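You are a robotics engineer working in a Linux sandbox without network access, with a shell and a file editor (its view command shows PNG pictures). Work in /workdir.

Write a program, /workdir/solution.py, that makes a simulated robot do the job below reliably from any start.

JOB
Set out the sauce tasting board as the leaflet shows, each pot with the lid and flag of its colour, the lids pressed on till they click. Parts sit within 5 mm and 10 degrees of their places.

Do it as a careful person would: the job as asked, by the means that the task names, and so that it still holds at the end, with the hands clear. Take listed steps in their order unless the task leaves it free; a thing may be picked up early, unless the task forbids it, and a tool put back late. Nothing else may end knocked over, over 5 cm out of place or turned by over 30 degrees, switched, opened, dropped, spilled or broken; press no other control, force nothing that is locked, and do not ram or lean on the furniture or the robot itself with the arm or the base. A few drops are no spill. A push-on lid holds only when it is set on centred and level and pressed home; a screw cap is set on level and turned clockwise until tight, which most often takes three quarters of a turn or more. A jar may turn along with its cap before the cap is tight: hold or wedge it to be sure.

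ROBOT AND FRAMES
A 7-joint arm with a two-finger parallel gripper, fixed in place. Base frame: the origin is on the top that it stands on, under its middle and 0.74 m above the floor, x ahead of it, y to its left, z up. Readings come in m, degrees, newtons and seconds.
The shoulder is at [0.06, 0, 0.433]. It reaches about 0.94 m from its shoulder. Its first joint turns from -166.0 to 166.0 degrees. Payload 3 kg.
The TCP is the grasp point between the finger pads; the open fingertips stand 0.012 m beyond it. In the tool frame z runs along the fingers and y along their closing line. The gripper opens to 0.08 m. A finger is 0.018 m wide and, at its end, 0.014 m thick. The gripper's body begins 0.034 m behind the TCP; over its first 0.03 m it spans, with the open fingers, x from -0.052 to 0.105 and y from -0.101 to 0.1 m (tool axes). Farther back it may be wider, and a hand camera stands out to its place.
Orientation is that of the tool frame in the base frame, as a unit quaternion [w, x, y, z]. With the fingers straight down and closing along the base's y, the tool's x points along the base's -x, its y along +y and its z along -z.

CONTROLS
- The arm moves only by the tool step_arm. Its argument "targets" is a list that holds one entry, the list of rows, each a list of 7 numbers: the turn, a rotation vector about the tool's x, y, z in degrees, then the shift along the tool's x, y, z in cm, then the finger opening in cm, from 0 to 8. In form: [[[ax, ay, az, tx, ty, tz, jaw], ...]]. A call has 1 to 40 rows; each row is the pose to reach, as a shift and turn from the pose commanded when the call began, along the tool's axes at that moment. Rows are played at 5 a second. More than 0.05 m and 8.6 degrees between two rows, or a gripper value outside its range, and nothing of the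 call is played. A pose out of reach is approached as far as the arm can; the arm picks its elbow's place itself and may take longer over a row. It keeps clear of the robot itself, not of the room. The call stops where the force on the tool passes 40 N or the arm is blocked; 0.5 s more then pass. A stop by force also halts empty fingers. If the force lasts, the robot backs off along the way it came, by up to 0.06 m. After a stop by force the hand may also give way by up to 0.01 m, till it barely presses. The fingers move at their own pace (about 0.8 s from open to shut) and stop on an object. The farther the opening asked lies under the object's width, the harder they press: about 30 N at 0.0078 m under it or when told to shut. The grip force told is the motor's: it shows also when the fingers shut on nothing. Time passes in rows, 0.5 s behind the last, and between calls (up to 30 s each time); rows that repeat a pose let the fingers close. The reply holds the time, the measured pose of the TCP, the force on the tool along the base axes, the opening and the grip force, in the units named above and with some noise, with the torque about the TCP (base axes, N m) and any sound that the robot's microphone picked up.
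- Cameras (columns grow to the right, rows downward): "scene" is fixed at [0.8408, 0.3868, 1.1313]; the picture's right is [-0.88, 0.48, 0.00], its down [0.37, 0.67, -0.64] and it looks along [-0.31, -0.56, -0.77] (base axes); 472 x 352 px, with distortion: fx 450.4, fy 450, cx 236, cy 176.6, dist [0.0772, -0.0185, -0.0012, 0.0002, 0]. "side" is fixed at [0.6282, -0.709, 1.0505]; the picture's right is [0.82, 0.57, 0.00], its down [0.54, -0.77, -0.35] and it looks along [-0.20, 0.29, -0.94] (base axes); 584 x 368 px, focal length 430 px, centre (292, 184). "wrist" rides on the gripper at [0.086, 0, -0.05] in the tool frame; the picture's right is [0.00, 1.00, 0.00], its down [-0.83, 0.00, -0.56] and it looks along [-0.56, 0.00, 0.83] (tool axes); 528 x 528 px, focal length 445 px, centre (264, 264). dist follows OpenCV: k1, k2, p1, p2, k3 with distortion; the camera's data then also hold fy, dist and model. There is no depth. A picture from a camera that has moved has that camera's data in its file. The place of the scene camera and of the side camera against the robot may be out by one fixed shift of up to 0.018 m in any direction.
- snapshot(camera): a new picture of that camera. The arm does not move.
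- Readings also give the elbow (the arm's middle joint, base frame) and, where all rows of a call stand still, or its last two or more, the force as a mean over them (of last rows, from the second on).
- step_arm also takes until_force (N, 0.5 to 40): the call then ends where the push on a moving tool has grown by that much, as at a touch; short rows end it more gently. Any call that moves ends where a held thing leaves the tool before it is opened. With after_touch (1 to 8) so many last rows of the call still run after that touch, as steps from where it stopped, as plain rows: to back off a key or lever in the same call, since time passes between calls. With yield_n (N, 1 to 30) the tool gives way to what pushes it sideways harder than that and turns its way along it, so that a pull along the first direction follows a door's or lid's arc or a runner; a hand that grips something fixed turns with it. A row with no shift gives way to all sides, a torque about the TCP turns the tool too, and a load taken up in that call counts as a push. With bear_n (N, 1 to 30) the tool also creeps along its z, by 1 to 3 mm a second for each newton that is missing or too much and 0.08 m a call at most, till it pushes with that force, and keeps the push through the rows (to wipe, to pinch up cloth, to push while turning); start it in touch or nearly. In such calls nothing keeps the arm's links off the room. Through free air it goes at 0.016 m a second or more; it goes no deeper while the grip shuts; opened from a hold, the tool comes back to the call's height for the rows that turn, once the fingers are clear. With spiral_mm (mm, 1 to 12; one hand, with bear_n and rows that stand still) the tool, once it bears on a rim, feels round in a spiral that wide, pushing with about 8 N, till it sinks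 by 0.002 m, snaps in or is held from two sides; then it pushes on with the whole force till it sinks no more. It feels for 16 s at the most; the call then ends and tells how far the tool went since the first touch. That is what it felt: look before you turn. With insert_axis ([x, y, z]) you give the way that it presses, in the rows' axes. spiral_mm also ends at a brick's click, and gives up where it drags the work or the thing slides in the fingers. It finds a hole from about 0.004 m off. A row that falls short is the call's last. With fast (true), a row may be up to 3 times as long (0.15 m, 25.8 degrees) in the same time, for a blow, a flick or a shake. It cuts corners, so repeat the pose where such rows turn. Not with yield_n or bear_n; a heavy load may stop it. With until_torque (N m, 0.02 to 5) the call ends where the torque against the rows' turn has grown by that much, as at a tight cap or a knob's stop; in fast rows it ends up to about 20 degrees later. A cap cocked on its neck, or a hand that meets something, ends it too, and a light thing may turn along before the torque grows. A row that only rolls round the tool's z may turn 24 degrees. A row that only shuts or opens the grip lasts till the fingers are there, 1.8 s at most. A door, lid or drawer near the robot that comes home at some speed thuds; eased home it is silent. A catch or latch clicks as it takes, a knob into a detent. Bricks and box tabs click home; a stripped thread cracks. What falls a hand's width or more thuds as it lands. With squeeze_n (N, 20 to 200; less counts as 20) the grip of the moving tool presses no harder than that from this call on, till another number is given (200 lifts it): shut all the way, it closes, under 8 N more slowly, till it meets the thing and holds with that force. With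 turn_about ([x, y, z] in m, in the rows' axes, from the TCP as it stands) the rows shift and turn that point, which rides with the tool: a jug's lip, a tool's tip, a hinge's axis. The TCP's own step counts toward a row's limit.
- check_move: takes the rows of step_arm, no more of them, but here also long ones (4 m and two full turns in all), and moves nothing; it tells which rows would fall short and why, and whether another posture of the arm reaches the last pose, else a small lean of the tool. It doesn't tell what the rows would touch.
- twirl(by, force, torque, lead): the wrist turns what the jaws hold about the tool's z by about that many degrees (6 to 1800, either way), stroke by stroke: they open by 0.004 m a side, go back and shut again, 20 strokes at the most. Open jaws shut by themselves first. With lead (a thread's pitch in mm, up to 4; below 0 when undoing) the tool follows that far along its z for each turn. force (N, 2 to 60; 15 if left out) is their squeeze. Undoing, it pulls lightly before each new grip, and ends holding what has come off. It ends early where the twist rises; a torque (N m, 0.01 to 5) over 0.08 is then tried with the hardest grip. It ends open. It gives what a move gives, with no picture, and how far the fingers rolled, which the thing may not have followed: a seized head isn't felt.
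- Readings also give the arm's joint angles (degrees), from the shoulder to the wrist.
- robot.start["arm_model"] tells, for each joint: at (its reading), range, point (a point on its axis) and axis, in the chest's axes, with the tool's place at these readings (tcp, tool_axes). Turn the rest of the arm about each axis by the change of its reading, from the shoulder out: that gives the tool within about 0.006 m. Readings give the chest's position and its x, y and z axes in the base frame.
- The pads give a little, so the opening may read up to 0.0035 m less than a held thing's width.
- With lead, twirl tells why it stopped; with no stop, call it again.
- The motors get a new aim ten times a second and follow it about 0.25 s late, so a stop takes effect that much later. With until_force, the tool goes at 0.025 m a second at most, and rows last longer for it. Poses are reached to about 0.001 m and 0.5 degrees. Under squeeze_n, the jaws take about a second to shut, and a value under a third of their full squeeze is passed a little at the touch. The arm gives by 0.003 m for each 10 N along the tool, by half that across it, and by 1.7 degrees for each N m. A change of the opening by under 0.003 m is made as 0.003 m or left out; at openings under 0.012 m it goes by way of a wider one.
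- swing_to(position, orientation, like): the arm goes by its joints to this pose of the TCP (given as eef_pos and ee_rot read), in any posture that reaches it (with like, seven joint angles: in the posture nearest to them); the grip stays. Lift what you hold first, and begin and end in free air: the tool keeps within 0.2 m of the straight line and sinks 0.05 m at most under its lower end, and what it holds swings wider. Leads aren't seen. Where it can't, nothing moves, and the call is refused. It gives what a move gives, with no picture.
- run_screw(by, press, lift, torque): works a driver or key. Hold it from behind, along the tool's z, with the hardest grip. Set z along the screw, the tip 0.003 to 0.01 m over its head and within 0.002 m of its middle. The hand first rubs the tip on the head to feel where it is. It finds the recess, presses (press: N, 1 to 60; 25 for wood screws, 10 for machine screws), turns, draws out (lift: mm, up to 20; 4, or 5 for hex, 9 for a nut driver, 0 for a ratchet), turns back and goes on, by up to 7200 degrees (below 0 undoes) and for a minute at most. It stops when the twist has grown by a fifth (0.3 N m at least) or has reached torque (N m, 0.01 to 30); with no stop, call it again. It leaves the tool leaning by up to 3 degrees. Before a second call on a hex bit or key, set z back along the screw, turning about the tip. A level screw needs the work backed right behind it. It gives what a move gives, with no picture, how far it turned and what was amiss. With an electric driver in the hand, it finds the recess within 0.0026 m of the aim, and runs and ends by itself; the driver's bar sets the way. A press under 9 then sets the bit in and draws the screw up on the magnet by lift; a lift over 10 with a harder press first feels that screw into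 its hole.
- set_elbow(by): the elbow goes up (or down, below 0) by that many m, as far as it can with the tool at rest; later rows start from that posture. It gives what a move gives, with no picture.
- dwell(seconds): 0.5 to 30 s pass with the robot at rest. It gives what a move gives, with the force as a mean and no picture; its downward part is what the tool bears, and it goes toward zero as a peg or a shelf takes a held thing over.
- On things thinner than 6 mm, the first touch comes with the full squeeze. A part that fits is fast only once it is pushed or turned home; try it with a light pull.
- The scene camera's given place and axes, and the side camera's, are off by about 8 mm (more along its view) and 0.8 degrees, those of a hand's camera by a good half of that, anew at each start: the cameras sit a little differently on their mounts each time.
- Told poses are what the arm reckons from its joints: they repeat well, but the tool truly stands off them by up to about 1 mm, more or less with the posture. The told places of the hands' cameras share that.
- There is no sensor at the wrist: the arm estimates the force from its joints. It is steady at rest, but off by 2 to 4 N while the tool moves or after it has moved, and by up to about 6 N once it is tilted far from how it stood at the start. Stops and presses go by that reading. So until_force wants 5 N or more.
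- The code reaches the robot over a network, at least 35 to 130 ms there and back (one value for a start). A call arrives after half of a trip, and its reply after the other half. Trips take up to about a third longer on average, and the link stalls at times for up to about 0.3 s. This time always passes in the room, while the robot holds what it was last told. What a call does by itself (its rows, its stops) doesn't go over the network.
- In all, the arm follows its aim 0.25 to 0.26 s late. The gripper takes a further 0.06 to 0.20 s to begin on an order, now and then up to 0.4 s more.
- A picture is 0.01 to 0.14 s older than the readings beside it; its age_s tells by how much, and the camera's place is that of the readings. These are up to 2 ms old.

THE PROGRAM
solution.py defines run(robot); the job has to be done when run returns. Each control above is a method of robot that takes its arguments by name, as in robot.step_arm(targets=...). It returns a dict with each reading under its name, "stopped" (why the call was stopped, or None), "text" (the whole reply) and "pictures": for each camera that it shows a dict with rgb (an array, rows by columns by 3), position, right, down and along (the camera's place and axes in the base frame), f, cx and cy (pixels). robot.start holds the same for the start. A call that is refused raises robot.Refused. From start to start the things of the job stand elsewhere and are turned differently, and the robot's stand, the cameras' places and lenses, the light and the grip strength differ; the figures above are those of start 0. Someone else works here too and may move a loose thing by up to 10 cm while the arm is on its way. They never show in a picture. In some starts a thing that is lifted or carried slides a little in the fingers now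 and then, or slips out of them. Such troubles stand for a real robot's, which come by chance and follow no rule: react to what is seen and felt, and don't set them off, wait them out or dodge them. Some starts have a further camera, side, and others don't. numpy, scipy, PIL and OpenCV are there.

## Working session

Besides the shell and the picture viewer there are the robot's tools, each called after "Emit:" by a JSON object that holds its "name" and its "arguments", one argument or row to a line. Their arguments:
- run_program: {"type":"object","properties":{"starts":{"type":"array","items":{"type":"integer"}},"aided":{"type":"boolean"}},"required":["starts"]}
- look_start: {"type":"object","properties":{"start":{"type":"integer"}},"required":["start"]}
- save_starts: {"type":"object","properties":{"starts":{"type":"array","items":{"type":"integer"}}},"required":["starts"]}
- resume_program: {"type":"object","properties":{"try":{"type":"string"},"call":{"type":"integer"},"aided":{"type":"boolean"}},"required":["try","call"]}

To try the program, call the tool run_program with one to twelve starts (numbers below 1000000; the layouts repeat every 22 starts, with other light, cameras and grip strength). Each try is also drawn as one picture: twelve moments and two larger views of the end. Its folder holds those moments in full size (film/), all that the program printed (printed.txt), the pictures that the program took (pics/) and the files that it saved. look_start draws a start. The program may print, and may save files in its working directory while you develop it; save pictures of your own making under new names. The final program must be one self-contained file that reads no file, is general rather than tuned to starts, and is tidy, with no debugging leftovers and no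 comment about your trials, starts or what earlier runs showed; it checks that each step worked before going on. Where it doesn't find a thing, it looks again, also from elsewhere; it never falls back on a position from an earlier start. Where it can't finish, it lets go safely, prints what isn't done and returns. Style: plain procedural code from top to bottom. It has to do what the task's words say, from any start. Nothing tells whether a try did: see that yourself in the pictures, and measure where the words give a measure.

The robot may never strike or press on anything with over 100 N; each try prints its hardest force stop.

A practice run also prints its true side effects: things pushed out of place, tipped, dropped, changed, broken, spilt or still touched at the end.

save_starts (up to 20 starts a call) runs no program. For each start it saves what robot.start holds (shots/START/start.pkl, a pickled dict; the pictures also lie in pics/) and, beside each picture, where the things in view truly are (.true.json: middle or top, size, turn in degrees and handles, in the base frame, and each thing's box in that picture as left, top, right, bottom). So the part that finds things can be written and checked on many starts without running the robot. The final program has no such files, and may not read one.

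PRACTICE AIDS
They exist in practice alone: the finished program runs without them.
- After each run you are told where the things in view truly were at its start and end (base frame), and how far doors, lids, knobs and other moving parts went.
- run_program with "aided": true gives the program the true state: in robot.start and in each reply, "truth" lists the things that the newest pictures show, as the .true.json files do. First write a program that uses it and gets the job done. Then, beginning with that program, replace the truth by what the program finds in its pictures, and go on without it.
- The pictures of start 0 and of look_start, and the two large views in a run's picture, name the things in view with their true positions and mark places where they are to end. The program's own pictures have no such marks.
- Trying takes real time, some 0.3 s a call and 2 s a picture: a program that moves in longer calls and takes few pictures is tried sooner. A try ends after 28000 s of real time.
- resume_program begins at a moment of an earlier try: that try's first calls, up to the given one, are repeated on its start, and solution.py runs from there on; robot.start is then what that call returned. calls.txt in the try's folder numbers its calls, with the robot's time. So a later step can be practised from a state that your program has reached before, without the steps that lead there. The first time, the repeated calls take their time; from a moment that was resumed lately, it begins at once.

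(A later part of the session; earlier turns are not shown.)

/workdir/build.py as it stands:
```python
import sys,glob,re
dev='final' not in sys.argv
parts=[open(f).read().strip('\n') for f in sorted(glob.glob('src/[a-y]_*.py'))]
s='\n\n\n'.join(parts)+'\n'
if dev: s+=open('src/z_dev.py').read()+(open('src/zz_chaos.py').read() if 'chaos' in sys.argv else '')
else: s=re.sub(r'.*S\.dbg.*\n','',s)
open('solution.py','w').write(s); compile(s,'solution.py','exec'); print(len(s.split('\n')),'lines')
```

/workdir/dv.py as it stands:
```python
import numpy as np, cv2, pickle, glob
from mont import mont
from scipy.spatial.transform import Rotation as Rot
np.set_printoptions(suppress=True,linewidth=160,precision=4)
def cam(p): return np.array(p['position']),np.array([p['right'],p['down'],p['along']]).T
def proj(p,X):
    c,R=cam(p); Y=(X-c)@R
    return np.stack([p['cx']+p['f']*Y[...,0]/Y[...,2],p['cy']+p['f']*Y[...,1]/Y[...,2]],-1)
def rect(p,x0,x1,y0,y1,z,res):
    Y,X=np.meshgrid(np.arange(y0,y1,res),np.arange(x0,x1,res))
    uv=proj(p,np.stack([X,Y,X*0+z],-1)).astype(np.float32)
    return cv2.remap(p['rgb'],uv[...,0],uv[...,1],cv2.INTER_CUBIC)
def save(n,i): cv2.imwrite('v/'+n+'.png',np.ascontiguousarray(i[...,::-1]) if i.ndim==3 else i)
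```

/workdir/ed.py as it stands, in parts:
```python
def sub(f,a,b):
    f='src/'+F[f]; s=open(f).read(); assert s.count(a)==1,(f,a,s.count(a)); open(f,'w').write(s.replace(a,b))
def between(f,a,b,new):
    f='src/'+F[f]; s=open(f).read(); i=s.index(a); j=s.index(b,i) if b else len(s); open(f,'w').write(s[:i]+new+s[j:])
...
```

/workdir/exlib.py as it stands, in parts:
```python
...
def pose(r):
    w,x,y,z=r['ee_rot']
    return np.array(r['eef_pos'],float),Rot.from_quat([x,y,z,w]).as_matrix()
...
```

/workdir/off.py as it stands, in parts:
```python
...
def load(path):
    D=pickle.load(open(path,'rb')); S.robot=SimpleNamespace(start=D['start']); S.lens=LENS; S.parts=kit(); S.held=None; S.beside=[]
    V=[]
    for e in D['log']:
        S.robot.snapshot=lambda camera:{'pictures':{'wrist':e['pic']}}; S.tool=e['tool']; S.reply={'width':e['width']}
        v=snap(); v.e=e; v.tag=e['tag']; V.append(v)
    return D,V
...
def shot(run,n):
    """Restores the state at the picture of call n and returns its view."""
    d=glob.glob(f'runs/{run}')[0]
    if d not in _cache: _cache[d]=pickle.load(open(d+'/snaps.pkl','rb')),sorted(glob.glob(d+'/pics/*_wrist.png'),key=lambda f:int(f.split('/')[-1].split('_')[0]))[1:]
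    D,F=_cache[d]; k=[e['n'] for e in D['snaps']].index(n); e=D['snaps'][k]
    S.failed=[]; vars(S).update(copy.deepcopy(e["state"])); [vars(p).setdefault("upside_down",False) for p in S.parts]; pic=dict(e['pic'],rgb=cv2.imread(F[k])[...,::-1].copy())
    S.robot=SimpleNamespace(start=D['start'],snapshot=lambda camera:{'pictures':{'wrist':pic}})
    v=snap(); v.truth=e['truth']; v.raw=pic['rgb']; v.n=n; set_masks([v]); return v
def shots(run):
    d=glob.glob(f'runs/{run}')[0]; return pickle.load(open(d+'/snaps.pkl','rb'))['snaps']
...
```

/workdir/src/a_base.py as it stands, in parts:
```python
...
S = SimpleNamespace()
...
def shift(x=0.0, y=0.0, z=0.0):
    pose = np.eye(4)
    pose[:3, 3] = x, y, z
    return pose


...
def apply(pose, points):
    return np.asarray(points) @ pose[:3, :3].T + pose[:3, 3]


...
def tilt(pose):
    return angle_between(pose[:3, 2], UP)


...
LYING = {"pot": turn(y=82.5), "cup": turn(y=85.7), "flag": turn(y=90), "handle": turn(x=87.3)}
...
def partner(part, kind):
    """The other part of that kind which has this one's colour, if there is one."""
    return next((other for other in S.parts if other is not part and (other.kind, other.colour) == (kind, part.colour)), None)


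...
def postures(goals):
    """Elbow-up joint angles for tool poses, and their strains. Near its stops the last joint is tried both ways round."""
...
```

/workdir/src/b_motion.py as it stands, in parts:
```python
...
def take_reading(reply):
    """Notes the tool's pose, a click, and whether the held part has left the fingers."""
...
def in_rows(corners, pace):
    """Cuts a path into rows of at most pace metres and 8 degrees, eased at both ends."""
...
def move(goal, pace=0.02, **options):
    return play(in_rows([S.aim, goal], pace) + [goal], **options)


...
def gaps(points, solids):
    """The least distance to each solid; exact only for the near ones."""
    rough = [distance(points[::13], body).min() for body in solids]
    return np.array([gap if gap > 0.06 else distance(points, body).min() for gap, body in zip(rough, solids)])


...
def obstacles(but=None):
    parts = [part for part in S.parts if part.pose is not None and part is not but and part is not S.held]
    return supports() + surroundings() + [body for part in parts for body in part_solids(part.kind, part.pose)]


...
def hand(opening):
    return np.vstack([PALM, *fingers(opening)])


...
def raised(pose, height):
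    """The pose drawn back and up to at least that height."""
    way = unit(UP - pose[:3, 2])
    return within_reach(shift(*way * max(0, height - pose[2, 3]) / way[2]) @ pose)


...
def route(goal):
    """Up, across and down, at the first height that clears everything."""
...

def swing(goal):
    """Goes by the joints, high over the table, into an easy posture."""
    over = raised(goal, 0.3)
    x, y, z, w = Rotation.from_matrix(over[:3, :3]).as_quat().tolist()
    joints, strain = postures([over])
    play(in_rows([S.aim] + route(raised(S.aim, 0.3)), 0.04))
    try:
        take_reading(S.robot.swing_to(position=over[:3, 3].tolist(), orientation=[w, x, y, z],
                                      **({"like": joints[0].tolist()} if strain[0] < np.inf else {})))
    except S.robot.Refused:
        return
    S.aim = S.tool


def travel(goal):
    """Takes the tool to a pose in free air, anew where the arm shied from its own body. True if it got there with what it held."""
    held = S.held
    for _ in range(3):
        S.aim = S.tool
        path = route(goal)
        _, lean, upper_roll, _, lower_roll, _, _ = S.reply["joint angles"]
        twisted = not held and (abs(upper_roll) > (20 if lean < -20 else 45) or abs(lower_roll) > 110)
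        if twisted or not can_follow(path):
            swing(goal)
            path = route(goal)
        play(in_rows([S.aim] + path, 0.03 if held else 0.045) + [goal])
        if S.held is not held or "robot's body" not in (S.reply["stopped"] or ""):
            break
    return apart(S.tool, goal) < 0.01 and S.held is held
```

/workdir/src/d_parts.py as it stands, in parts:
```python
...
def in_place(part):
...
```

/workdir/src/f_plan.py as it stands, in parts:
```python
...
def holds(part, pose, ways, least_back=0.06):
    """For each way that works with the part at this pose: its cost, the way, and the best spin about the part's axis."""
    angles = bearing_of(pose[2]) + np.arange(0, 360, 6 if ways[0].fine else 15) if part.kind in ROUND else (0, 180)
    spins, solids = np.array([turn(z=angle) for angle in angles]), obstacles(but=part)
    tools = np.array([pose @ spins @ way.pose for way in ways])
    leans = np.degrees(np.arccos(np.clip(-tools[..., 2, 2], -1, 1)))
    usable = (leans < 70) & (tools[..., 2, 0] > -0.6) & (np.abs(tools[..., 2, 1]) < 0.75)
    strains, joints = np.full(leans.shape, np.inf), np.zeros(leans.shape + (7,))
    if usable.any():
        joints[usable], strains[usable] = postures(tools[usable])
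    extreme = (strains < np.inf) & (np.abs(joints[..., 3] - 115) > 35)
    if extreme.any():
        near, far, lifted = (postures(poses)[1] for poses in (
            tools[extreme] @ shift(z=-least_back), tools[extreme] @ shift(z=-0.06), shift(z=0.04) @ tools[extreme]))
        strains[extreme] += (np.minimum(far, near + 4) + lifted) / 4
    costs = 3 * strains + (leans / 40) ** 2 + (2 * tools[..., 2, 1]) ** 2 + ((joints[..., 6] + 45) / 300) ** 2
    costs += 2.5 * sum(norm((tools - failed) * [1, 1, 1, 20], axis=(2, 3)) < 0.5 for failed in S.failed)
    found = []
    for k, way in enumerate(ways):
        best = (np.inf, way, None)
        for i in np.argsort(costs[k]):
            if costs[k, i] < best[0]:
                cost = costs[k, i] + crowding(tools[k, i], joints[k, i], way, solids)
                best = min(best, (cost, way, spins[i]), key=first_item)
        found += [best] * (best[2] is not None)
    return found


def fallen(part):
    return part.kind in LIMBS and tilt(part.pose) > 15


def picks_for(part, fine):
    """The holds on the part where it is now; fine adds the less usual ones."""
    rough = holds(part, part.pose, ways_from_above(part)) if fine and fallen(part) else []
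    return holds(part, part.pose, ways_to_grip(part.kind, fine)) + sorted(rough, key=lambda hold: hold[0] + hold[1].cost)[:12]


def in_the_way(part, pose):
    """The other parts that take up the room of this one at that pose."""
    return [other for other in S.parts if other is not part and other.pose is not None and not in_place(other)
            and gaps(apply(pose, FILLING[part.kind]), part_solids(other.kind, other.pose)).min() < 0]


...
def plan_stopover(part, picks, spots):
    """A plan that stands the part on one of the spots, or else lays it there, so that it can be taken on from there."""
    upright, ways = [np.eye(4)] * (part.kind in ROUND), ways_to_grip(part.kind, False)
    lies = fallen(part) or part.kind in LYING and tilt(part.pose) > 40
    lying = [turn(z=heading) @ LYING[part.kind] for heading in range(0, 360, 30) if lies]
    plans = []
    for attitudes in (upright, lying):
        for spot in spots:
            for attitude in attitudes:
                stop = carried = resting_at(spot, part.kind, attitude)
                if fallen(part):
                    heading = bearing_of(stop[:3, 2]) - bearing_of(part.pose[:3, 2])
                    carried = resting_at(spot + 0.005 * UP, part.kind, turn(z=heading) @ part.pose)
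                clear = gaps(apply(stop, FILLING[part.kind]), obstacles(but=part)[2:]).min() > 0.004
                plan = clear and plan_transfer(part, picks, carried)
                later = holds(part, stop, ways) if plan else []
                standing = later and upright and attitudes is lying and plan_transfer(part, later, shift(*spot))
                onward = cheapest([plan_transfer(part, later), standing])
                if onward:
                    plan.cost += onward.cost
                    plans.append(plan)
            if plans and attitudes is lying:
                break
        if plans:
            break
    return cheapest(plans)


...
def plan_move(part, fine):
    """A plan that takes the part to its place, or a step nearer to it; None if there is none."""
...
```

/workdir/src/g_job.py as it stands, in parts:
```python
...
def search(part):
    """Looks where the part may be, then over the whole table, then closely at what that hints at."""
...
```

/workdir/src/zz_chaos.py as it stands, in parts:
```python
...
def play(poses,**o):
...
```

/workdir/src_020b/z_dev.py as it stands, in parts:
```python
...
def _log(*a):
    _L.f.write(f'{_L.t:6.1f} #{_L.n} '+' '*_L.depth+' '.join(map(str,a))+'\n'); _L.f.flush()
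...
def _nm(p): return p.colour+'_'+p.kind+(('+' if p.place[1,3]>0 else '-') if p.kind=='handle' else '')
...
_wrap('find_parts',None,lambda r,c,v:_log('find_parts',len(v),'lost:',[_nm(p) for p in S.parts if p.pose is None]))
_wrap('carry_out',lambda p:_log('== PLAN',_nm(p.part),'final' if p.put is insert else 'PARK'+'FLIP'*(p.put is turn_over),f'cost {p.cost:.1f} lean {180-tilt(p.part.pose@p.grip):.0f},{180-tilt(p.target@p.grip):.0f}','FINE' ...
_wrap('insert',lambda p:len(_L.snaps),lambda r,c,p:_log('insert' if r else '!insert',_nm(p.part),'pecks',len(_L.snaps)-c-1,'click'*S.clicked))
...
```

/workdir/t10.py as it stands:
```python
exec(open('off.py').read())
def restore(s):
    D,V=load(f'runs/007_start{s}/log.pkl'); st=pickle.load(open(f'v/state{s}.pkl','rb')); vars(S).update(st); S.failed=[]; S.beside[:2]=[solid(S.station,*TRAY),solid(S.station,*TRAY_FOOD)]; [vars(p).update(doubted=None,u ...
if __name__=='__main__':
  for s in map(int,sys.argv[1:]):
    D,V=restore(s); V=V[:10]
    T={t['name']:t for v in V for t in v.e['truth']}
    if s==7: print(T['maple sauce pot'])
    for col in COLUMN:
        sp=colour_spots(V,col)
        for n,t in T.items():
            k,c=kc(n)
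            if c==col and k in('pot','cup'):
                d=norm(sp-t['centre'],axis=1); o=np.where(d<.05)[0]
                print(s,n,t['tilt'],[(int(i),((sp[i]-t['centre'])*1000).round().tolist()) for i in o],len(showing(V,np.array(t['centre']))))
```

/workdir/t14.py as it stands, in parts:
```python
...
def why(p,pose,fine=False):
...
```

```bash
cd /workdir && grep -E "#(45[2-9]|46[0-4]) " runs/024_start8/log.txt | cut -c1-420; python3 - <<'E'
import pickle
d=pickle.load(open('runs/024_start8/snaps.pkl','rb'))
print(d['start']['arm_model']['range'])
E
grep -c "swingheld" runs/02[1-4]_*/log.txt | grep -v ":0"; grep -c "out of reach" runs/02[1-4]_*/log.txt | grep -v ":0"
```

```text
 875.4 #452  . step_ 7  [247.9 326.0 146.2] F [-0 2 -2] w26.0 q [59 14 -4 158 -37 7 -178]  
 875.4 #453  confirm black_handle+ 0.17 at [254 325 58] tilt 0 err [0.0 -0.6 -0.3] ttilt 0 moved [-0.0 -0.1 -0.2] inplace 
 875.4 #453 == PLAN black_handle- final cost 5.3 lean 6,6 
 878.8 #455   . step_ 7  [83.5 288.2 133.5] F [-1 1 0] w26.0 q [92 12 -17 166 -64 3 -132]  
 878.8 #457  confirm black_handle- 0.21 at [90 288 46] tilt 0 err [0.1 -0.3 -0.5] ttilt 0 moved [-0.0 -0.2 0.0]  
 882.4 #458  . step_ 14 {'until_force': 9} [89.7 288.3 73.6] F [-0 2 2] w26.0 q [88 30 -14 150 -114 -1 -80]  
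 884.7 #459  . step_ 7 {'squeeze_n': 60} [89.7 288.3 73.7] F [0 2 2] w12.8 q [88 30 -14 150 -114 -1 -80]  
 886.5 #460  . step_ 6  [89.7 288.6 113.7] F [-1 0 0] w12.8 q [123 30 -47 153 -106 -16 -84]  
 886.5 #461    check: would fall short: row 7, 8, 9, 10, 11, 12, 13, 14, 15, 16, 17, 18, 19, 20 (row 7: joint 5, 6 at its end (1 is at the shoulder); short by 0.027 m and 11.0 degrees; another posture of the arm reaches the last pose)
 886.5 #461    !swingheld x
 889.2 #462     . step_ 7  [96.2 346.6 230.2] F [0 -0 -1] w12.8 q [130 21 -48 133 -164 -33 -20]  ['out of reach, approached as far as the arm can: row 4 (row 4: joint 5, 6 at its end (1 is at the shoulder); short by 0.009 m and 0.0 degrees)']
 889.2 #463     !!REFUSED swing_to it found no way there; nothing moved
 890.3 #464    . step_ 5  [111.1 354.5 231.6] F [1 2 0] w12.8 q [124 20 -45 132 -164 -33 -15]  ['out of reach, approached as far as the arm can: row 2 (row 2: joint 5, 6 at its end (1 is at the shoulder); short by 0.009 m and 4.0 degrees)']
 890.3 #464    !chaos black_handle-
[[-164.0, 164.0], [-99.0, 99.0], [-164.0, 164.0], [6.0, 174.0], [-164.0, 164.0], [-33.0, 179.0], [-209.0, 119.0]]
runs/024_start8/log.txt:1
runs/024_start13/log.txt:3
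runs/024_start8/log.txt:4
```

```bash
cd /workdir && cat off.py | head -60; cat t31.py; cat t51.py; cat ed.py
```

```text
import os; os.environ['OMP_NUM_THREADS']='1'; os.environ['OPENBLAS_NUM_THREADS']='1'
import pickle,time,sys,glob
from dv import mont,save
for f in sorted(glob.glob('src/[a-y]_*.py')): exec(compile(open(f).read(),f,'exec'))
np.set_printoptions(suppress=True,linewidth=170,precision=2)
def load(path):
    D=pickle.load(open(path,'rb')); S.robot=SimpleNamespace(start=D['start']); S.lens=LENS; S.parts=kit(); S.held=None; S.beside=[]
    V=[]
    for e in D['log']:
        S.robot.snapshot=lambda camera:{'pictures':{'wrist':e['pic']}}; S.tool=e['tool']; S.reply={'width':e['width']}
        v=snap(); v.e=e; v.tag=e['tag']; V.append(v)
    return D,V
SV=(0,1,2,4,5,6,7,8,9,10,11,12)
NAMES={'maple':'yellow','ginger':'orange','chilli':'red','herb':'green','celery':'green','carrot':'orange','board':'black'}
def kc(n): w=n.split(); return w[-1],NAMES.get(w[0],w[0])
MID={'pot':.021,'lid':.006,'cup':.0455,'flag':.04,'handle':.0355}
def draw(v,kind,pose,size=None,W=400,gain=1):
    px,n=drawn(v,pose,BOARD_LINES if kind=='board' else outline(v,kind,pose,0.003)); px=px[(abs(px-264)<270).all(1)]
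    if len(px)==0: px=np.array([[0,0],[528,528.]])
    c=(px.min(0)+px.max(0))/2; size=size or int(np.ptp(px,axis=0).max()+40); z=W/size
    i=cv2.warpAffine(np.clip(v.rgb*gain,0,255).astype(np.uint8),np.array([[z,0,W/2-z*c[0]],[0,z,W/2-z*c[1]]]),(W,W),flags=cv2.INTER_CUBIC)
    for p in (px-c)*z+W/2: cv2.circle(i,tuple(np.clip(p,-999,999).round().astype(int).tolist()),1,(0,255,255),-1)
    return i
import copy
_cache={}
def shot(run,n):
    """Restores the state at the picture of call n and returns its view."""
    d=glob.glob(f'runs/{run}')[0]
    if d not in _cache: _cache[d]=pickle.load(open(d+'/snaps.pkl','rb')),sorted(glob.glob(d+'/pics/*_wrist.png'),key=lambda f:int(f.split('/')[-1].split('_')[0]))[1:]
    D,F=_cache[d]; k=[e['n'] for e in D['snaps']].index(n); e=D['snaps'][k]
    S.failed=[]; vars(S).update(copy.deepcopy(e["state"])); [vars(p).setdefault("upside_down",False) for p in S.parts]; pic=dict(e['pic'],rgb=cv2.imread(F[k])[...,::-1].copy())
    S.robot=SimpleNamespace(start=D['start'],snapshot=lambda camera:{'pictures':{'wrist':pic}})
    v=snap(); v.truth=e['truth']; v.raw=pic['rgb']; v.n=n; set_masks([v]); return v
def shots(run):
    d=glob.glob(f'runs/{run}')[0]; return pickle.load(open(d+'/snaps.pkl','rb'))['snaps']
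def true_of(v,p,near):
    T=[t for t in v.truth if kc(t['name'])==(p.kind,p.colour)]
    return min(T,key=lambda t:norm(t['centre']-near),default=None)
def P(name): return next(p for p in S.parts if p.colour+'_'+p.kind==name.rstrip('+-') and (p.kind!='handle' or (p.place[1,3]>0)==('+' in name)))
exec(open('t14.py').read())
ims=[]
for a in sys.argv[1:]:
    run,nm=a.split(':'); run=run.replace('_','_start'); N=[e['n'] for e in shots(run)][-9:]
    V=[shot(run,n) for n in N]; p=P(nm)
    print(a,'base',heart(p.kind,p.pose)*1e3,'station',apply(inv(S.station),heart(p.kind,p.pose))*1000,'axis',p.pose[:3,2])
    why(p,p.pose,True); pk=holds(p,p.pose,ways_to_grip(p.kind,True)); print(' picks',len(pk),[(round(c,1),round(angle_between(-w.pose[:3,2],UP))) for c,w,s in pk][:8])
    v=showing(V,heart(p.kind,p.pose)); ims.append(draw(v[0],p.kind,p.pose,size=330,W=400))
save('a',mont(ims,3))
exec(open('t14.py').read())
for a in sys.argv[1:]:
    run,nm,*n=a.split(':'); run=run.replace('_','_start'); n=max(e['n'] for e in shots(run) if e['n']<=int(n[0] if n else 9999)); v=shot(run,n); S.failed=[]; p=P(nm); believe(p,p.pose); p.upside_down=p.kind=='lid'; t0=time.time(); o=[]
    if p.kind=='flag': S.parts=[q for q in S.parts if q.kind not in('cup','handle')]
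    for k in range(4):
        pl=plan_move(p,False) or plan_move(p,True) or plan_swap(p) or plan_clearing(p)
        if not pl: o.append('NONE picks %d'%len(picks_for(p,True))); break
        q=pl.part; o.append(f"{q.colour[0]+q.kind} {pl.put.__name__}{'FINE'*pl.way.fine} w{pl.way.width*1e3:.0f}/{pl.way.opening*1e3:.0f} c{pl.cost:.1f}({180-tilt(q.pose@pl.grip):.0f},{180-tilt(pl.target@pl.grip):.0f})")
        t=pl.target
        if fallen(q) and pl.put is set_down: t=resting_at(np.r_[apply(t,UP*.04)[:2],.01],q.kind,turn(z=bearing_of(t[:3,2])-bearing_of(LYING[q.kind][:3,2]))@LYING[q.kind])
        believe(q,t)
        if pl.put is turn_over: q.upside_down=False
        if in_place(p): break
    print(a,' | '.join(o),f'{time.time()-t0:.0f}s')
def sub(f,a,b):
    f='src/'+F[f]; s=open(f).read(); assert s.count(a)==1,(f,a,s.count(a)); open(f,'w').write(s.replace(a,b))
def between(f,a,b,new):
    f='src/'+F[f]; s=open(f).read(); i=s.index(a); j=s.index(b,i) if b else len(s); open(f,'w').write(s[:i]+new+s[j:])
import os
F={n[0]:n for n in os.listdir('src') if n.endswith('.py')}
```

```bash
cd /workdir && cat > t59.py <<'E'
exec(open('off.py').read())
import re
# actual vs planned q5/q3 at every picture
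rows=[]
for d in sorted(glob.glob('runs/02[134]_*')+glob.glob('runs/019_*')):
    D=pickle.load(open(d+'/snaps.pkl','rb')); S.robot=SimpleNamespace(start=D['start'])
    T=np.array([e['state']['tool'] for e in D['snaps']]); Q=np.array([e['state']['reply']['joint angles'] for e in D['snaps']])
    J,st=postures(T)
    for e,q,j,s,t in zip(D['snaps'],Q,J,st,T):
        if t[2,3]<.2: rows.append((abs(q[4]-j[4]),d[5:],e['n'],q.round(),j.round(),round(s,1),bool(e['state']['held'])))
rows.sort(key=lambda r:-r[0]); print(len(rows),np.percentile([r[0] for r in rows],[50,90,97,99]))
for r in rows[:25]: print(round(r[0]),*r[1:])
E
python3 t59.py; python3 t31.py 024_11:orange_lid 024_13:red_lid
```

```text
2116 [14.   36.84 51.23 71.95]
127 024_start13 454 [ -25.   21.  -20.  153. -114.    2.  -19.] [  -6.   22.  -19.  169.   12.  -16. -125.] 0.2 False
124 024_start0 746 [   5.   36.   13.  146. -110.   59.   -3.] [ 94.  72. -44. 154.  15. -10. -75.] 0.2 False
108 023_start17 163 [   4.   27.    8.  148.   99.    4. -175.] [-21.  29.  16. 161.  -9. -12. -86.] 0.0 False
106 021_start106 62 [  61.   29.  -25.  154. -101.    1.   11.] [ 77.  30. -22. 168.   5. -12. -76.] 0.1 True
104 024_start0 651 [ -37.   28.   22.  150. -103.   37.  -10.] [ 50.  44. -42. 161.   1. -11. -79.] 0.2 False
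101 019_start18 75 [ 27.  25.   5. 156. -97.  15.   6.] [ 78.  30. -23. 168.   4. -10. -69.] 0.1 True
97 024_start0 565 [ -2.  26. -10. 150. -98.  23.  -6.] [ 50.  44. -42. 161.  -1. -10. -76.] 0.2 False
94 024_start13 474 [-128.  -47.  126.  158.  106.   26.  -10.] [ -5.  23. -20. 169.  12. -16.  55.] 0.2 False
90 019_start5 161 [  5.  24.  -1. 159. -94.  15.  -4.] [ 54.  29. -29. 170.  -4.  -9. -72.] 0.3 False
88 019_start8 344 [-52. -28. 130. 154.  70.  16. -77.] [ 78.  14. -18. 161. -18.   2. -13.] 0.0 False
86 024_start13 414 [ -5.  23.  11. 162. -98.  29.  12.] [ 71.  36. -40. 173. -13.  -9. -46.] 0.8 False
85 021_start106 60 [ 63.  22. -28. 160. -88.   2.  -4.] [ 84.  24. -31. 171.  -3.  -8. -71.] 0.4 True
85 021_start100 83 [-38.  23.  16. 157. -84.   7.  -4.] [ -3.  20.  -0. 167.   1.  -7. -69.] 0.0 False
83 019_start18 73 [ 26.  20.   6. 160. -89.  14.  -2.] [ 83.  24. -32. 170.  -7.  -7. -63.] 0.3 True
82 024_start11 164 [ 32.  27.   5. 152. -82.   2.  75.] [ 53.  25.   0. 162.  -0.  -8.  10.] 0.0 False
81 024_start0 204 [ 13.  23.  -6. 160. -92.  17.  -5.] [ 64.  32. -36. 171. -11.  -8. -64.] 0.4 False
79 021_start106 172 [ 32.  23.   0. 158. -82.  12.   5.] [ 74.  25. -23. 168.  -3.  -4. -54.] 0.1 True
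78 024_start13 392 [  67.  -31. -122.  169.  -34.   32. -199.] [ -9.  11. -17. 168.  44.  36. 107.] 1.3 False
77 023_start19 314 [  3.  41. -41. 141.  77.  26. -60.] [-51.  28.  -0. 149.  -1.   4.  -5.] 0.0 True
77 024_start11 515 [ 20.  19.  12. 161.  85.   8.   4.] [-18.  23.  33. 171.   8.  -6.  62.] 0.4 False
72 019_start18 186 [ 39.  22.  -6. 159. -78.   9.   5.] [ 74.  24. -24. 168.  -6.  -4. -50.] 0.1 True
72 023_start19 312 [  5.  36. -44. 143.  71.  26. -57.] [-51.  23.  -0. 150.  -1.   6.  -6.] 0.0 True
72 023_start19 306 [ 26.  31. -19. 147.  72.  10. -97.] [ -7.  27.  -0. 155.   0.  -2. -42.] 0.0 False
70 024_start6 166 [ -65.   34.   38.  153.  -63.   25. -126.] [ -12.   23.    3.  158.    7.   10. -175.] 0.0 False
69 021_start106 79 [ 58.  26.  -6. 151. -85.  22.  -8.] [109.  38. -41. 160. -16.  -3. -57.] 0.2 True
024_11:orange_lid base [510.59  35.39  17.  ] station [109.76  23.83  17.  ] axis [0. 0. 1.]
 unreachable 48 reachable 552
  way22 b24 spin21 lean24 strain0.0 tips mat 5 palm frack 11
  way21 b18 spin21 lean18 strain0.0 tips mat 5 palm rlid 8
  way15 b18 spin9 lean18 strain0.3 tips mat 5 palm frack 9
  way22 b24 spin20 lean24 strain0.0 tips mat 5 palm frack 11
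 picks 17 [(np.float64(4.1), 24), (np.float64(1.5), 18), (np.float64(2.5), 12), (np.float64(4.3), 12), (np.float64(1.7), 18), (np.float64(1.5), 24), (np.float64(4.4), 30), (np.float64(5.3), 30)]
024_13:red_lid base [ 397.84 -254.4    17.68] station [122.23 105.98  17.68] axis [0. 0. 1.]
 unreachable 58 reachable 542
  way21 b18 spin11 lean18 strain0.0 tips mat 6 palm glid 11
  way15 b18 spin23 lean18 strain0.1 tips mat 6 palm frack 12
  way16 b12 spin23 lean12 strain0.1 tips mat 6 palm glid 8
  way23 b30 spin10 lean30 strain0.0 tips mat 6 palm frack 9
 picks 20 [(np.float64(3.3), 30), (np.float64(2.1), 24), (np.float64(0.7), 18), (np.float64(1.0), 12), (np.float64(3.0), 6), (np.float64(3.0), 12), (np.float64(0.9), 18), (np.float64(0.7), 24)]
```

```bash
cd /workdir && grep -B3 -A2 "out of reach" runs/024_start13/log.txt | cut -c1-330
```

```text
 876.9 #398  . step_ 7  [236.3 -40.9 113.3] F [1 -3 1] w13.0 q [83 -26 -132 173 -20 22 -208]  
 878.3 #399  . step_ 4  [242.7 -56.7 139.0] F [-2 -1 1] w13.0 q [64 -25 -114 173 -21 31 -207]  
 878.3 #399  swing
 879.8 #400   . step_ 8  [242.8 -56.0 149.7] F [1 1 2] w79.6 q [56 -24 -106 174 -20 33 -207]  ["out of reach, approached as far as the arm can: row 1 (row 1: the arm would meet the robot's body; short by 0.008 m and 0.0 degrees)"]
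 883.1 #401   . swing   [398.9 -11.7 299.7] F [-1 -1 1] w79.6 q [17 -19 -19 158 -10 52 -183]  
 884.6 #402  . step_ 4  [395.8 -12.4 256.7] F [-2 0 3] w79.6 q [17 -12 -20 160 -10 43 -185]  
--
1090.5 #478  . step_ 6  [311.3 -199.5 88.1] F [0 0 1] w7.0 q [-132 -53 129 154 112 29 -15]  
1096.8 #480   . step_ 23  [374.0 -180.0 148.6] F [0 -2 2] w7.0 q [-134 -31 119 153 60 31 -139]  
1100.3 #481   . step_ 14  [406.3 -163.3 86.3] F [-1 -1 2] w7.0 q [-163 -33 148 144 47 28 -208]  
1101.3 #482  . step_ 24 {'until_force': 6} [406.3 -163.4 85.0] F [-1 -0 3] w7.0 q [-164 -34 148 144 48 28 -208]  ['out of reach, approached as far as the arm can: row 2 (row 2: joint 1, 7 at its end (1 is at the shoulder); short by 0.005 m and 1.0 degrees)']
1102.5 #483  . step_ 24 {'until_force': 6} [407.7 -162.3 81.8] F [-1 -2 2] w7.0 q [-164 -34 148 143 48 28 -209]  ['out of reach, approached as far as the arm can: row 3 (row 3: joint 1, 7 at its end (1 is at the shoulder); short by 0.004 m and 1.0 degrees)']
1104.7 #484  . step_ 7  [407.6 -162.3 81.8] F [-1 -2 2] w16.9 q [-164 -34 148 143 48 28 -209]  
1106.7 #485  . step_ 7  [419.0 -167.9 139.9] F [1 -0 0] w16.9 q [-153 -27 134 145 39 35 -203]  
```

```bash
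cd /workdir && grep -v " \. " runs/024_start11/log.txt | grep -A22 "chaos orange_lid" | cut -c1-170; echo; grep -v " \. " runs/024_start13/log.txt | grep -A16 "chaos red_lid" | cut -c1-170
```

```text
 331.4 #147    !chaos orange_lid
 336.1 #149    !lose orange_lid
 336.1 #149   !travel failed
 336.1 #149  !insert orange_lid pecks -1 
 352.5 #160 see_board [0.8 -0.3 -0.8][-0.1 -0.0 0.0] total [-0.3 -0.4 -0.3][-0.0 -0.1 0.1] 0.84
 352.5 #160 find_parts 3 lost: []
 352.5 #160 == PLAN red_lid final cost 0.1 lean 0,0 
 361.6 #164  confirm red_lid 0.11 at [256 260 16] tilt 0 err [-0.6 -0.1 0.0] ttilt 0 moved [-1.0 -0.8 0.0]  
 373.6 #170   see_held [0.5 -0.5 -0.6][-0.3 -0.7 -0.0] [0.71, 0.71, 0.71, 0.71, 0.71] at [454 -4 101] tilt 1 err [0.1 -0.2 0.8] ttilt 0
 373.6 #170   see_board [-0.4 0.6 0.5][0.0 -0.0 0.0] total [-0.7 0.2 0.2][-0.0 -0.1 0.1] 0.73
 377.2 #172   see_held [-0.1 -0.1 0.1][0.2 -0.2 -0.0] [0.74, 0.74, 0.74, 0.74, 0.74] at [454 -4 78] tilt 1 err [-0.1 -0.5 0.7] ttilt 0
 377.2 #172   see_board [-0.3 -0.2 0.2][0.0 -0.0 -0.0] total [-1.0 -0.0 0.4][0.0 -0.1 0.0] 0.69
 380.9 #173   peck 1.4
 382.3 #175   see_held [0.0 0.0 -0.1][0.1 0.1 -0.0] [0.76, 0.76, 0.76, 0.76, 0.76] at [452 -5 77] tilt 0 err [0.0 0.1 0.3] ttilt 1
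 382.3 #175   see_board [-0.2 0.0 -0.0][0.0 -0.0 0.1] total [-1.1 -0.0 0.4][0.0 -0.2 0.1] 0.71
 385.8 #176   peck 1.4
 387.2 #178   see_held [0.2 -0.0 -0.1][0.0 -0.9 -0.0] [0.73, 0.73, 0.73, 0.73, 0.73] at [453 -5 79] tilt 1 err [0.1 -0.1 0.7] ttilt 0
 387.2 #178   see_board [0.3 -0.2 0.1][0.0 -0.0 -0.0] total [-0.8 -0.2 0.5][0.0 -0.2 0.0] 0.70
 390.7 #179   peck 0.9
 398.2 #180       t: 398.2|eef_pos: [0.4579, -0.0023, 0.0731]|ee_rot: [-0.019, -0.108, 0.994, -0.003]|contact_force: [-1.3, -0.9, 1.2]|mean force: [1.27, -0.78, 7.43]|mom
 398.2 #180   spiral 6.1
 400.1 #181   push 7.8
 400.1 #181  insert red_lid pecks 3 click

 403.7 #164    !chaos red_lid
 407.5 #166    !lose red_lid
 407.5 #166   !travel failed
 407.5 #166  !insert red_lid pecks -1 click
 424.5 #177 see_board [0.3 -0.1 -0.7][0.1 -0.0 0.1] total [0.0 0.2 0.3][-0.1 -0.0 0.0] 0.86
 424.5 #177 find_parts 3 lost: []
 424.5 #177 == PLAN orange_lid final cost 0.5 lean 17,0 
 424.5 #177   swing
 435.8 #182  confirm orange_lid 0.13 at [498 -346 14] tilt 18 err [0.6 -0.7 0.5] ttilt 17 moved [-0.4 0.2 0.2]  
 457.6 #190   see_held [-0.7 0.2 -0.7][-0.3 1.4 -0.0] [0.77, 0.77, 0.77, 0.77, 0.77] at [318 -396 102] tilt 1 err [1.4 0.0 1.0] ttilt 2
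 457.6 #190   see_board [0.4 -0.1 0.4][-0.0 0.0 -0.1] total [0.4 0.1 0.7][-0.1 -0.0 -0.0] 0.79
 460.7 #192   see_held [0.3 -0.0 -0.2][0.1 0.2 -0.0] [0.82, 0.82, 0.82, 0.82, 0.82] at [318 -396 79] tilt 0 err [1.2 -0.2 0.9] ttilt 1
 460.7 #192   see_board [0.1 0.2 0.1][0.0 -0.0 0.0] total [0.5 0.3 0.8][-0.1 -0.0 0.0] 0.72
 464.9 #193   peck 6.6
 467.1 #194   push 8.0
 467.1 #194  insert orange_lid pecks 1 click
 471.4 #197  confirm orange_lid 0.11 at [318 -397 63] tilt 0 err [1.4 -0.6 1.0] ttilt 0 moved [0.3 -0.6 0.1] inplace 
```

```bash
cd /workdir && grep -v " \. " runs/024_start11/log.txt | grep -E "orange_lid|PLAN|!" | cut -c1-150 | sed -n 1,60p; echo; grep -v " \. " runs/024_start13/log.txt | grep -E "red_lid" | cut -c1-170
```

```text
  44.5 #33 == PLAN yellow_pot final cost 0.2 lean 0,0 
 107.9 #50 == PLAN green_pot final cost 0.3 lean 20,0 
 147.7 #67 == PLAN red_pot final cost 0.4 lean 9,12 
 198.7 #86 == PLAN orange_pot PARK cost 7.0 lean 21,60 
 219.7 #93  !chaos orange_pot
 225.8 #95  !lose orange_pot
 245.0 #107 == PLAN orange_pot PARK cost 9.5 lean 21,60 
 277.3 #121 == PLAN orange_pot final cost 0.0 lean 0,0 
 312.5 #138 == PLAN orange_lid final cost 0.0 lean 0,0 
 320.3 #142  confirm orange_lid 0.12 at [456 203 16] tilt 0 err [0.9 1.0 0.0] ttilt 0 moved [-0.3 -0.4 0.0]  
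 331.4 #147    !chaos orange_lid
 336.1 #149    !lose orange_lid
 336.1 #149   !travel failed
 336.1 #149  !insert orange_lid pecks -1 
 352.5 #160 == PLAN red_lid final cost 0.1 lean 0,0 
 404.6 #184 == PLAN green_lid final cost 0.2 lean 16,0 
 417.8 #192  !chaos green_lid
 422.5 #194  !lose green_lid
 440.8 #206 == PLAN green_lid final cost 0.2 lean 18,0 
 478.1 #227 == PLAN yellow_lid final cost 0.5 lean 12,12 
 514.8 #245 == PLAN yellow_flag final cost 0.1 lean 0,0 
 555.7 #262 == PLAN red_flag final cost 0.1 lean 0,0 
 590.0 #280 == PLAN orange_flag final cost 0.2 lean 0,0 
 617.1 #296 == PLAN green_flag final cost 0.4 lean 12,12 
 643.4 #312 == PLAN green_cup final cost 0.0 lean 0,0 
 658.9 #321    !lose green_cup
 658.9 #321   !travel failed
 658.9 #321  !insert green_cup pecks -1 
 675.2 #332 == PLAN green_cup final cost 0.1 lean 0,0 
 691.5 #339  !chaos green_cup
 697.1 #341  !lose green_cup
 713.3 #352 == PLAN green_cup final cost 0.1 lean 0,0 
 744.5 #368 == PLAN orange_cup final cost 0.2 lean 0,0 
 773.7 #384 == PLAN black_handle- final cost 8.2 lean 24,24 
 792.2 #394    !chaos black_handle-
 795.7 #396    !lose black_handle-
 795.7 #396   !travel failed
 795.7 #396  !insert black_handle- pecks -1 
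 817.1 #409 == PLAN black_handle+ final cost 10.5 lean 24,24 
 861.2 #418    !chaos black_handle+
 864.7 #420    !lose black_handle+
 864.7 #420   !travel failed
 864.7 #420  !insert black_handle+ pecks -1 
 883.0 #432 == PLAN black_handle+ PARK cost 23.4 lean 28,28 
 917.6 #443   !lose black_handle+
 917.6 #443  !travel failed
 932.3 #454 == PLAN black_handle+ PARK cost 23.3 lean 27,27 
 972.5 #469 == PLAN black_handle+ final cost 12.9 lean 46,36 
1031.5 #495 == PLAN black_handle- PARK cost 18.8 lean 0,0 FINE
1041.1 #499  !confirm black_handle- -0.11 LOST was at [289 81 23] tilt 101 err [-0.1 0.4 -1.4] ttilt 104  
1061.4 #510 == PLAN black_handle- PARK cost 18.7 lean 12,12 FINE
1116.6 #525  !confirm black_handle- -0.36 LOST was at [414 203 24] tilt 87 err [-3.5 7.4 8.0] ttilt 87  
1129.1 #534 == PLAN black_handle- final cost 7.9 lean 54,36 
1236.7 #587 END ['orange_lid'] real 1783s pics 132

 387.4 #155 == PLAN red_lid final cost 0.2 lean 12,12 
 392.7 #159  confirm red_lid 0.13 at [353 8 16] tilt 0 err [1.1 0.8 0.0] ttilt 0 moved [0.7 0.3 0.0]  
 403.7 #164    !chaos red_lid
 407.5 #166    !lose red_lid
 407.5 #166  !insert red_lid pecks -1 click
1225.5 #545 END ['red_lid'] real 1799s pics 122
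```

```bash
cd /workdir && cat > t60.py <<'E'
exec(open('t14.py').read())
for a in sys.argv[1:]:
    run,nm,n=a.split(':'); run=run.replace('_','_start'); n=max(e['n'] for e in shots(run) if e['n']<=int(n)); v=shot(run,n); p=P(nm)
    print(a,'pose',p.pose is not None and (p.pose[:3,3]*1e3,tilt(p.pose)),'misfits',p.misfits,'pot in place',in_place(partner(p,'pot')),'upside',p.upside_down)
    for fine in (False,True):
        pk=picks_for(p,fine); pl=plan_move(p,fine); print(' picks',len(pk),pl and (pl.put.__name__,pl.cost), [q.kind for q in in_the_way(p,S.board@p.place)])
    why(p,p.pose,True)
E
grep -n "PLAN.*flag" runs/024_start13/log.txt | head -1; python3 t60.py 024_11:orange_lid:245 024_13:red_lid:250
```

```text
274: 530.0 #221 == PLAN red_flag final cost 0.1 lean 0,0 
024_11:orange_lid:245 pose (array([510.81,  35.03,  10.  ]), np.float64(0.00011459665254114654)) misfits 0 pot in place True upside False
 picks 0 None []
 picks 0 None []
 unreachable 48 reachable 552
  way7 b12 spin19 lean12 strain0.0 tips mat 3 palm yflag -1
  way20 b12 spin19 lean12 strain0.0 tips mat 5 palm yflag -1
  way2 b18 spin6 lean18 strain0.0 tips board -2 palm yflag -1
  way15 b18 spin6 lean18 strain0.0 tips board -2 palm yflag -1
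024_13:red_lid:250 pose (array([ 397.34, -254.74,   10.02]), np.float64(0.00011459347208369784)) misfits 0 pot in place True upside False
 picks 0 None []
 picks 0 None []
 unreachable 58 reachable 542
  way21 b18 spin8 lean18 strain0.0 tips rflag 0 palm yflag -1
  way24 b36 spin9 lean36 strain0.0 tips mat 5 palm rflag -1
  way22 b24 spin8 lean24 strain0.0 tips rflag -0 palm rflag -2
  way14 b24 spin20 lean24 strain0.0 tips rflag -0 palm rflag -2
```

```bash
cd /workdir && cp -r src src_024 && python3 - <<'E'
exec(open('ed.py').read())
sub('f','lies = fallen(part) or part.kind in LYING and tilt(part.pose) > 40','lies = part.kind == "flag" or fallen(part) or part.kind in LYING and tilt(part.pose) > 40')
E
sed -e "s/p.upside_down=p.kind=='lid'; //" -e 's/range(4)/range(7)/' t51.py > t61.py; python3 t61.py 024_11:orange_lid:245 024_13:red_lid:221
```

```text
Traceback (most recent call last):
  File "/workdir/t61.py", line 8, in <module>
    q=pl.part; o.append(f"{q.colour[0]+q.kind} {pl.put.__name__}{'FINE'*pl.way.fine} w{pl.way.width*1e3:.0f}/{pl.way.opening*1e3:.0f} c{pl.cost:.1f}({180-tilt(q.pose@pl.grip):.0f},{180-tilt(pl.target@pl.grip):.0f})")
                                                                 ~~~~~~^~~~~~~~~~~~
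TypeError: can't multiply sequence by non-int of type 'numpy.bool'
```

```bash
cd /workdir && sed -i "s/'FINE'\*pl.way.fine/'FINE'*int(pl.way.fine)/" t61.py t51.py && sed -i "s/'FINE'\*p.way.fine/'FINE'*int(p.way.fine)/" src/z_dev.py && python3 t61.py 024_11:orange_lid:245 024_13:red_lid:221
```

```text
024_11:orange_lid:245 yflag set_down w35/48 c21.7(36,54) | olid insert w58/71 c3.9(12,12) 6s
024_13:red_lid:221 rflag set_down w35/48 c22.0(36,54) | rlid insert w58/71 c2.9(12,12) 7s
```

```bash
cd /workdir && python3 - <<'E'
exec(open('ed.py').read())
between('b','def swing(goal):','def travel(goal):','''def swing(goal):
    """Goes by the joints, high over the table, into an easy posture over the goal, or else over where the tool is."""
    play(in_rows([S.aim] + route(raised(S.aim, 0.3)), 0.04))
    for over in (raised(goal, 0.3), raised(S.aim, 0.35)):
        x, y, z, w = Rotation.from_matrix(over[:3, :3]).as_quat().tolist()
        joints, strain = postures([over])
        try:
            take_reading(S.robot.swing_to(position=over[:3, 3].tolist(), orientation=[w, x, y, z],
                                          **({"like": joints[0].tolist()} if strain[0] < np.inf else {})))
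        except S.robot.Refused:
            continue
        S.aim = S.tool
        return


''')
sub('b','''    """Takes the tool to a pose in free air, anew where the arm shied from its own body. True if it got there with what it held."""''','''    """Takes the tool to a pose in free air, anew where the arm could not follow. True if it got there with what it held."""''')
sub('b','''        play(in_rows([S.aim] + path, 0.03 if held else 0.045) + [goal])
        if S.held is not held or "robot's body" not in (S.reply["stopped"] or ""):
            break''','''        play(in_rows([S.aim] + path, 0.03 if held else 0.045) + [goal])
        if S.held is not held or not re.search("robot's body|out of reach", S.reply["text"]):
            break''')
sub('f','''    costs += 2.5 * sum(norm((tools - failed)''','''    costs += (joints[..., 3] > 150) * np.clip(1 - joints[..., 5] / 15, 0, 2)
    costs += 2.5 * sum(norm((tools - failed)''')
E
grep -h "robot's body" runs/02[0-4]_*/log.txt | grep -v check: | cut -c1-300 | head -8; cat t13.py; grep -h "robot's body" runs/02[0-4]_*/calls.txt | head -3 | cut -c1-400
```

```text
 660.2 #341    . step_ 25  [243.5 -40.0 124.6] F [-1 -0 1] w13.0 q [-40 12 33 170 -56 39 -126] !STOP stopped in row 3: the arm was blocked (arm near the robot's body); the commanded pose is now the measured one 
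 662.1 #342   . step_ 6  [242.8 -39.7 139.6] F [-2 -2 2] w13.0 q [-33 6 29 172 -46 38 -133] !STOP stopped in row 4: the arm was blocked (arm near the robot's body); the commanded pose is now the measured one 
 879.8 #400   . step_ 8  [242.8 -56.0 149.7] F [1 1 2] w79.6 q [56 -24 -106 174 -20 33 -207]  ["out of reach, approached as far as the arm can: row 1 (row 1: the arm would meet the robot's body; short by 0.008 m and 0.0 degrees)"]
__name__='x'; exec(open('t10.py').read())
def dry():
    o=[]
    for kind in BODIES:
        for n in range(10):
            L=[p for p in S.parts if p.kind==kind and not in_place(p) and p.pose is not None]
            if not L: break
            pl=cheapest(plan_move(p,False) for p in L) or cheapest(plan_move(p,True) for p in L) or cheapest(plan_clearing(p) for p in L)
            if not pl: o.append(f'{[p.colour for p in L]}{kind} NONE'); break
            p=pl.part; a,b=p.pose@pl.grip,pl.target@pl.grip
            if pl.cost>3.5 or not (pl.put is insert): o.append(f"{p.colour[0]}{p.kind[0].upper()}{'' if (pl.put is insert) else '*PARK*'}{'FINE'*pl.way.fine} {pl.cost:.1f}({180-tilt(a):.0f},{180-tilt(b):.0f})")
            believe(p,pl.target)
    return ' '.join(o)
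if sys.argv[0]=='t13.py':
  for s in map(int,sys.argv[1:]):
    D,V=restore(s); t0=time.time()
    print(s,dry(),f'{time.time()-t0:.0f}s')
```

```bash
cd /workdir && sed -i "s/'FINE'\*pl.way.fine/'FINE'*int(pl.way.fine)/" t13.py && (timeout 550 python3 t13.py 0 1 2 4 5 6 > /tmp/a.txt 2>&1 & timeout 550 python3 t13.py 7 8 9 10 11 12 > /tmp/b.txt 2>&1; wait; cat /tmp/a.txt /tmp/b.txt)
cat > chaos_gully.py <<'E'

# dev only: drops the first lid between the board and the flag rack
_C=SimpleNamespace(done=False)
_pick0=pick
def pick(plan):
    r=_pick0(plan); p=plan.part
    if r and p.kind=='lid' and not _C.done:
        _C.done=True; rng=np.random.default_rng(int(abs(S.robot.start['eef_pos'][0]*1e5+S.robot.start['eef_pos'][1]*1e7)))
        at=apply(S.station,[.117,rng.uniform(-.1,.1),.05]); t=plan.target.copy(); t[:3,3]=at
        while gaps(apply(t@S.grip,hand(.075)),obstacles()).min()<.004: t[2,3]+=.003
        travel(t@S.grip)
        if S.held:
            _log('!chaos',_nm(p)); S.held=None; S.jaw=min(.08,S.width+.012); play([S.aim]*4); move(shift(z=.05)@S.aim); S.held=p; S.jaw=0; play([S.aim]*5)
        return False
    return r
E
cp chaos_gully.py src/zz_chaos.py; python3 build.py chaos
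```

```text
0 gC*PARK* 12.8(12,10) gC*PARK* 7.4(29,60) bH 6.9(24,24) bH 9.0(38,38) 35s
1 yP*PARK*FINE 11.2(19,10) yP 4.5(59,24) bH 6.9(24,24) bH 9.0(38,38) 41s
2 bH 9.2(24,24) bH 7.8(33,33) 24s
4 oC*PARK* 7.3(27,60) bH 6.4(24,24) bH 7.1(27,27) 33s
5 bH 9.2(24,24) bH 7.8(33,33) 29s
6 bH 7.0(24,24) bH 9.0(38,38) 24s
7 gC*PARK* 14.1(18,22) gC*PARK* 7.8(26,60) bH 9.3(24,24) bH 7.8(33,33) 35s
8 gC*PARK* 4.2(12,12) yP 3.8(36,36) oC*PARK*FINE 13.8(18,17) oC*PARK* 7.1(26,60) bH 6.1(6,6) bH 5.9(27,27) 35s
9 gC*PARK* 13.0(15,2) gC*PARK* 7.3(26,60) bH 7.0(24,24) bH 9.0(38,38) 34s
10 gP*PARK* 13.7(27,26) gP*PARK* 8.2(23,60) bH 6.9(24,24) bH 9.1(38,38) 68s
11 oP*PARK* 7.1(21,60) bH 6.6(24,24) bH 8.1(38,38) 40s
12 oP*PARK* 20.2(24,60) gP*PARK*FINE 10.2(39,48) rLFINE 10.8(18,18) bH 9.2(24,24) bH 7.8(33,33) 46s
1682 lines
```

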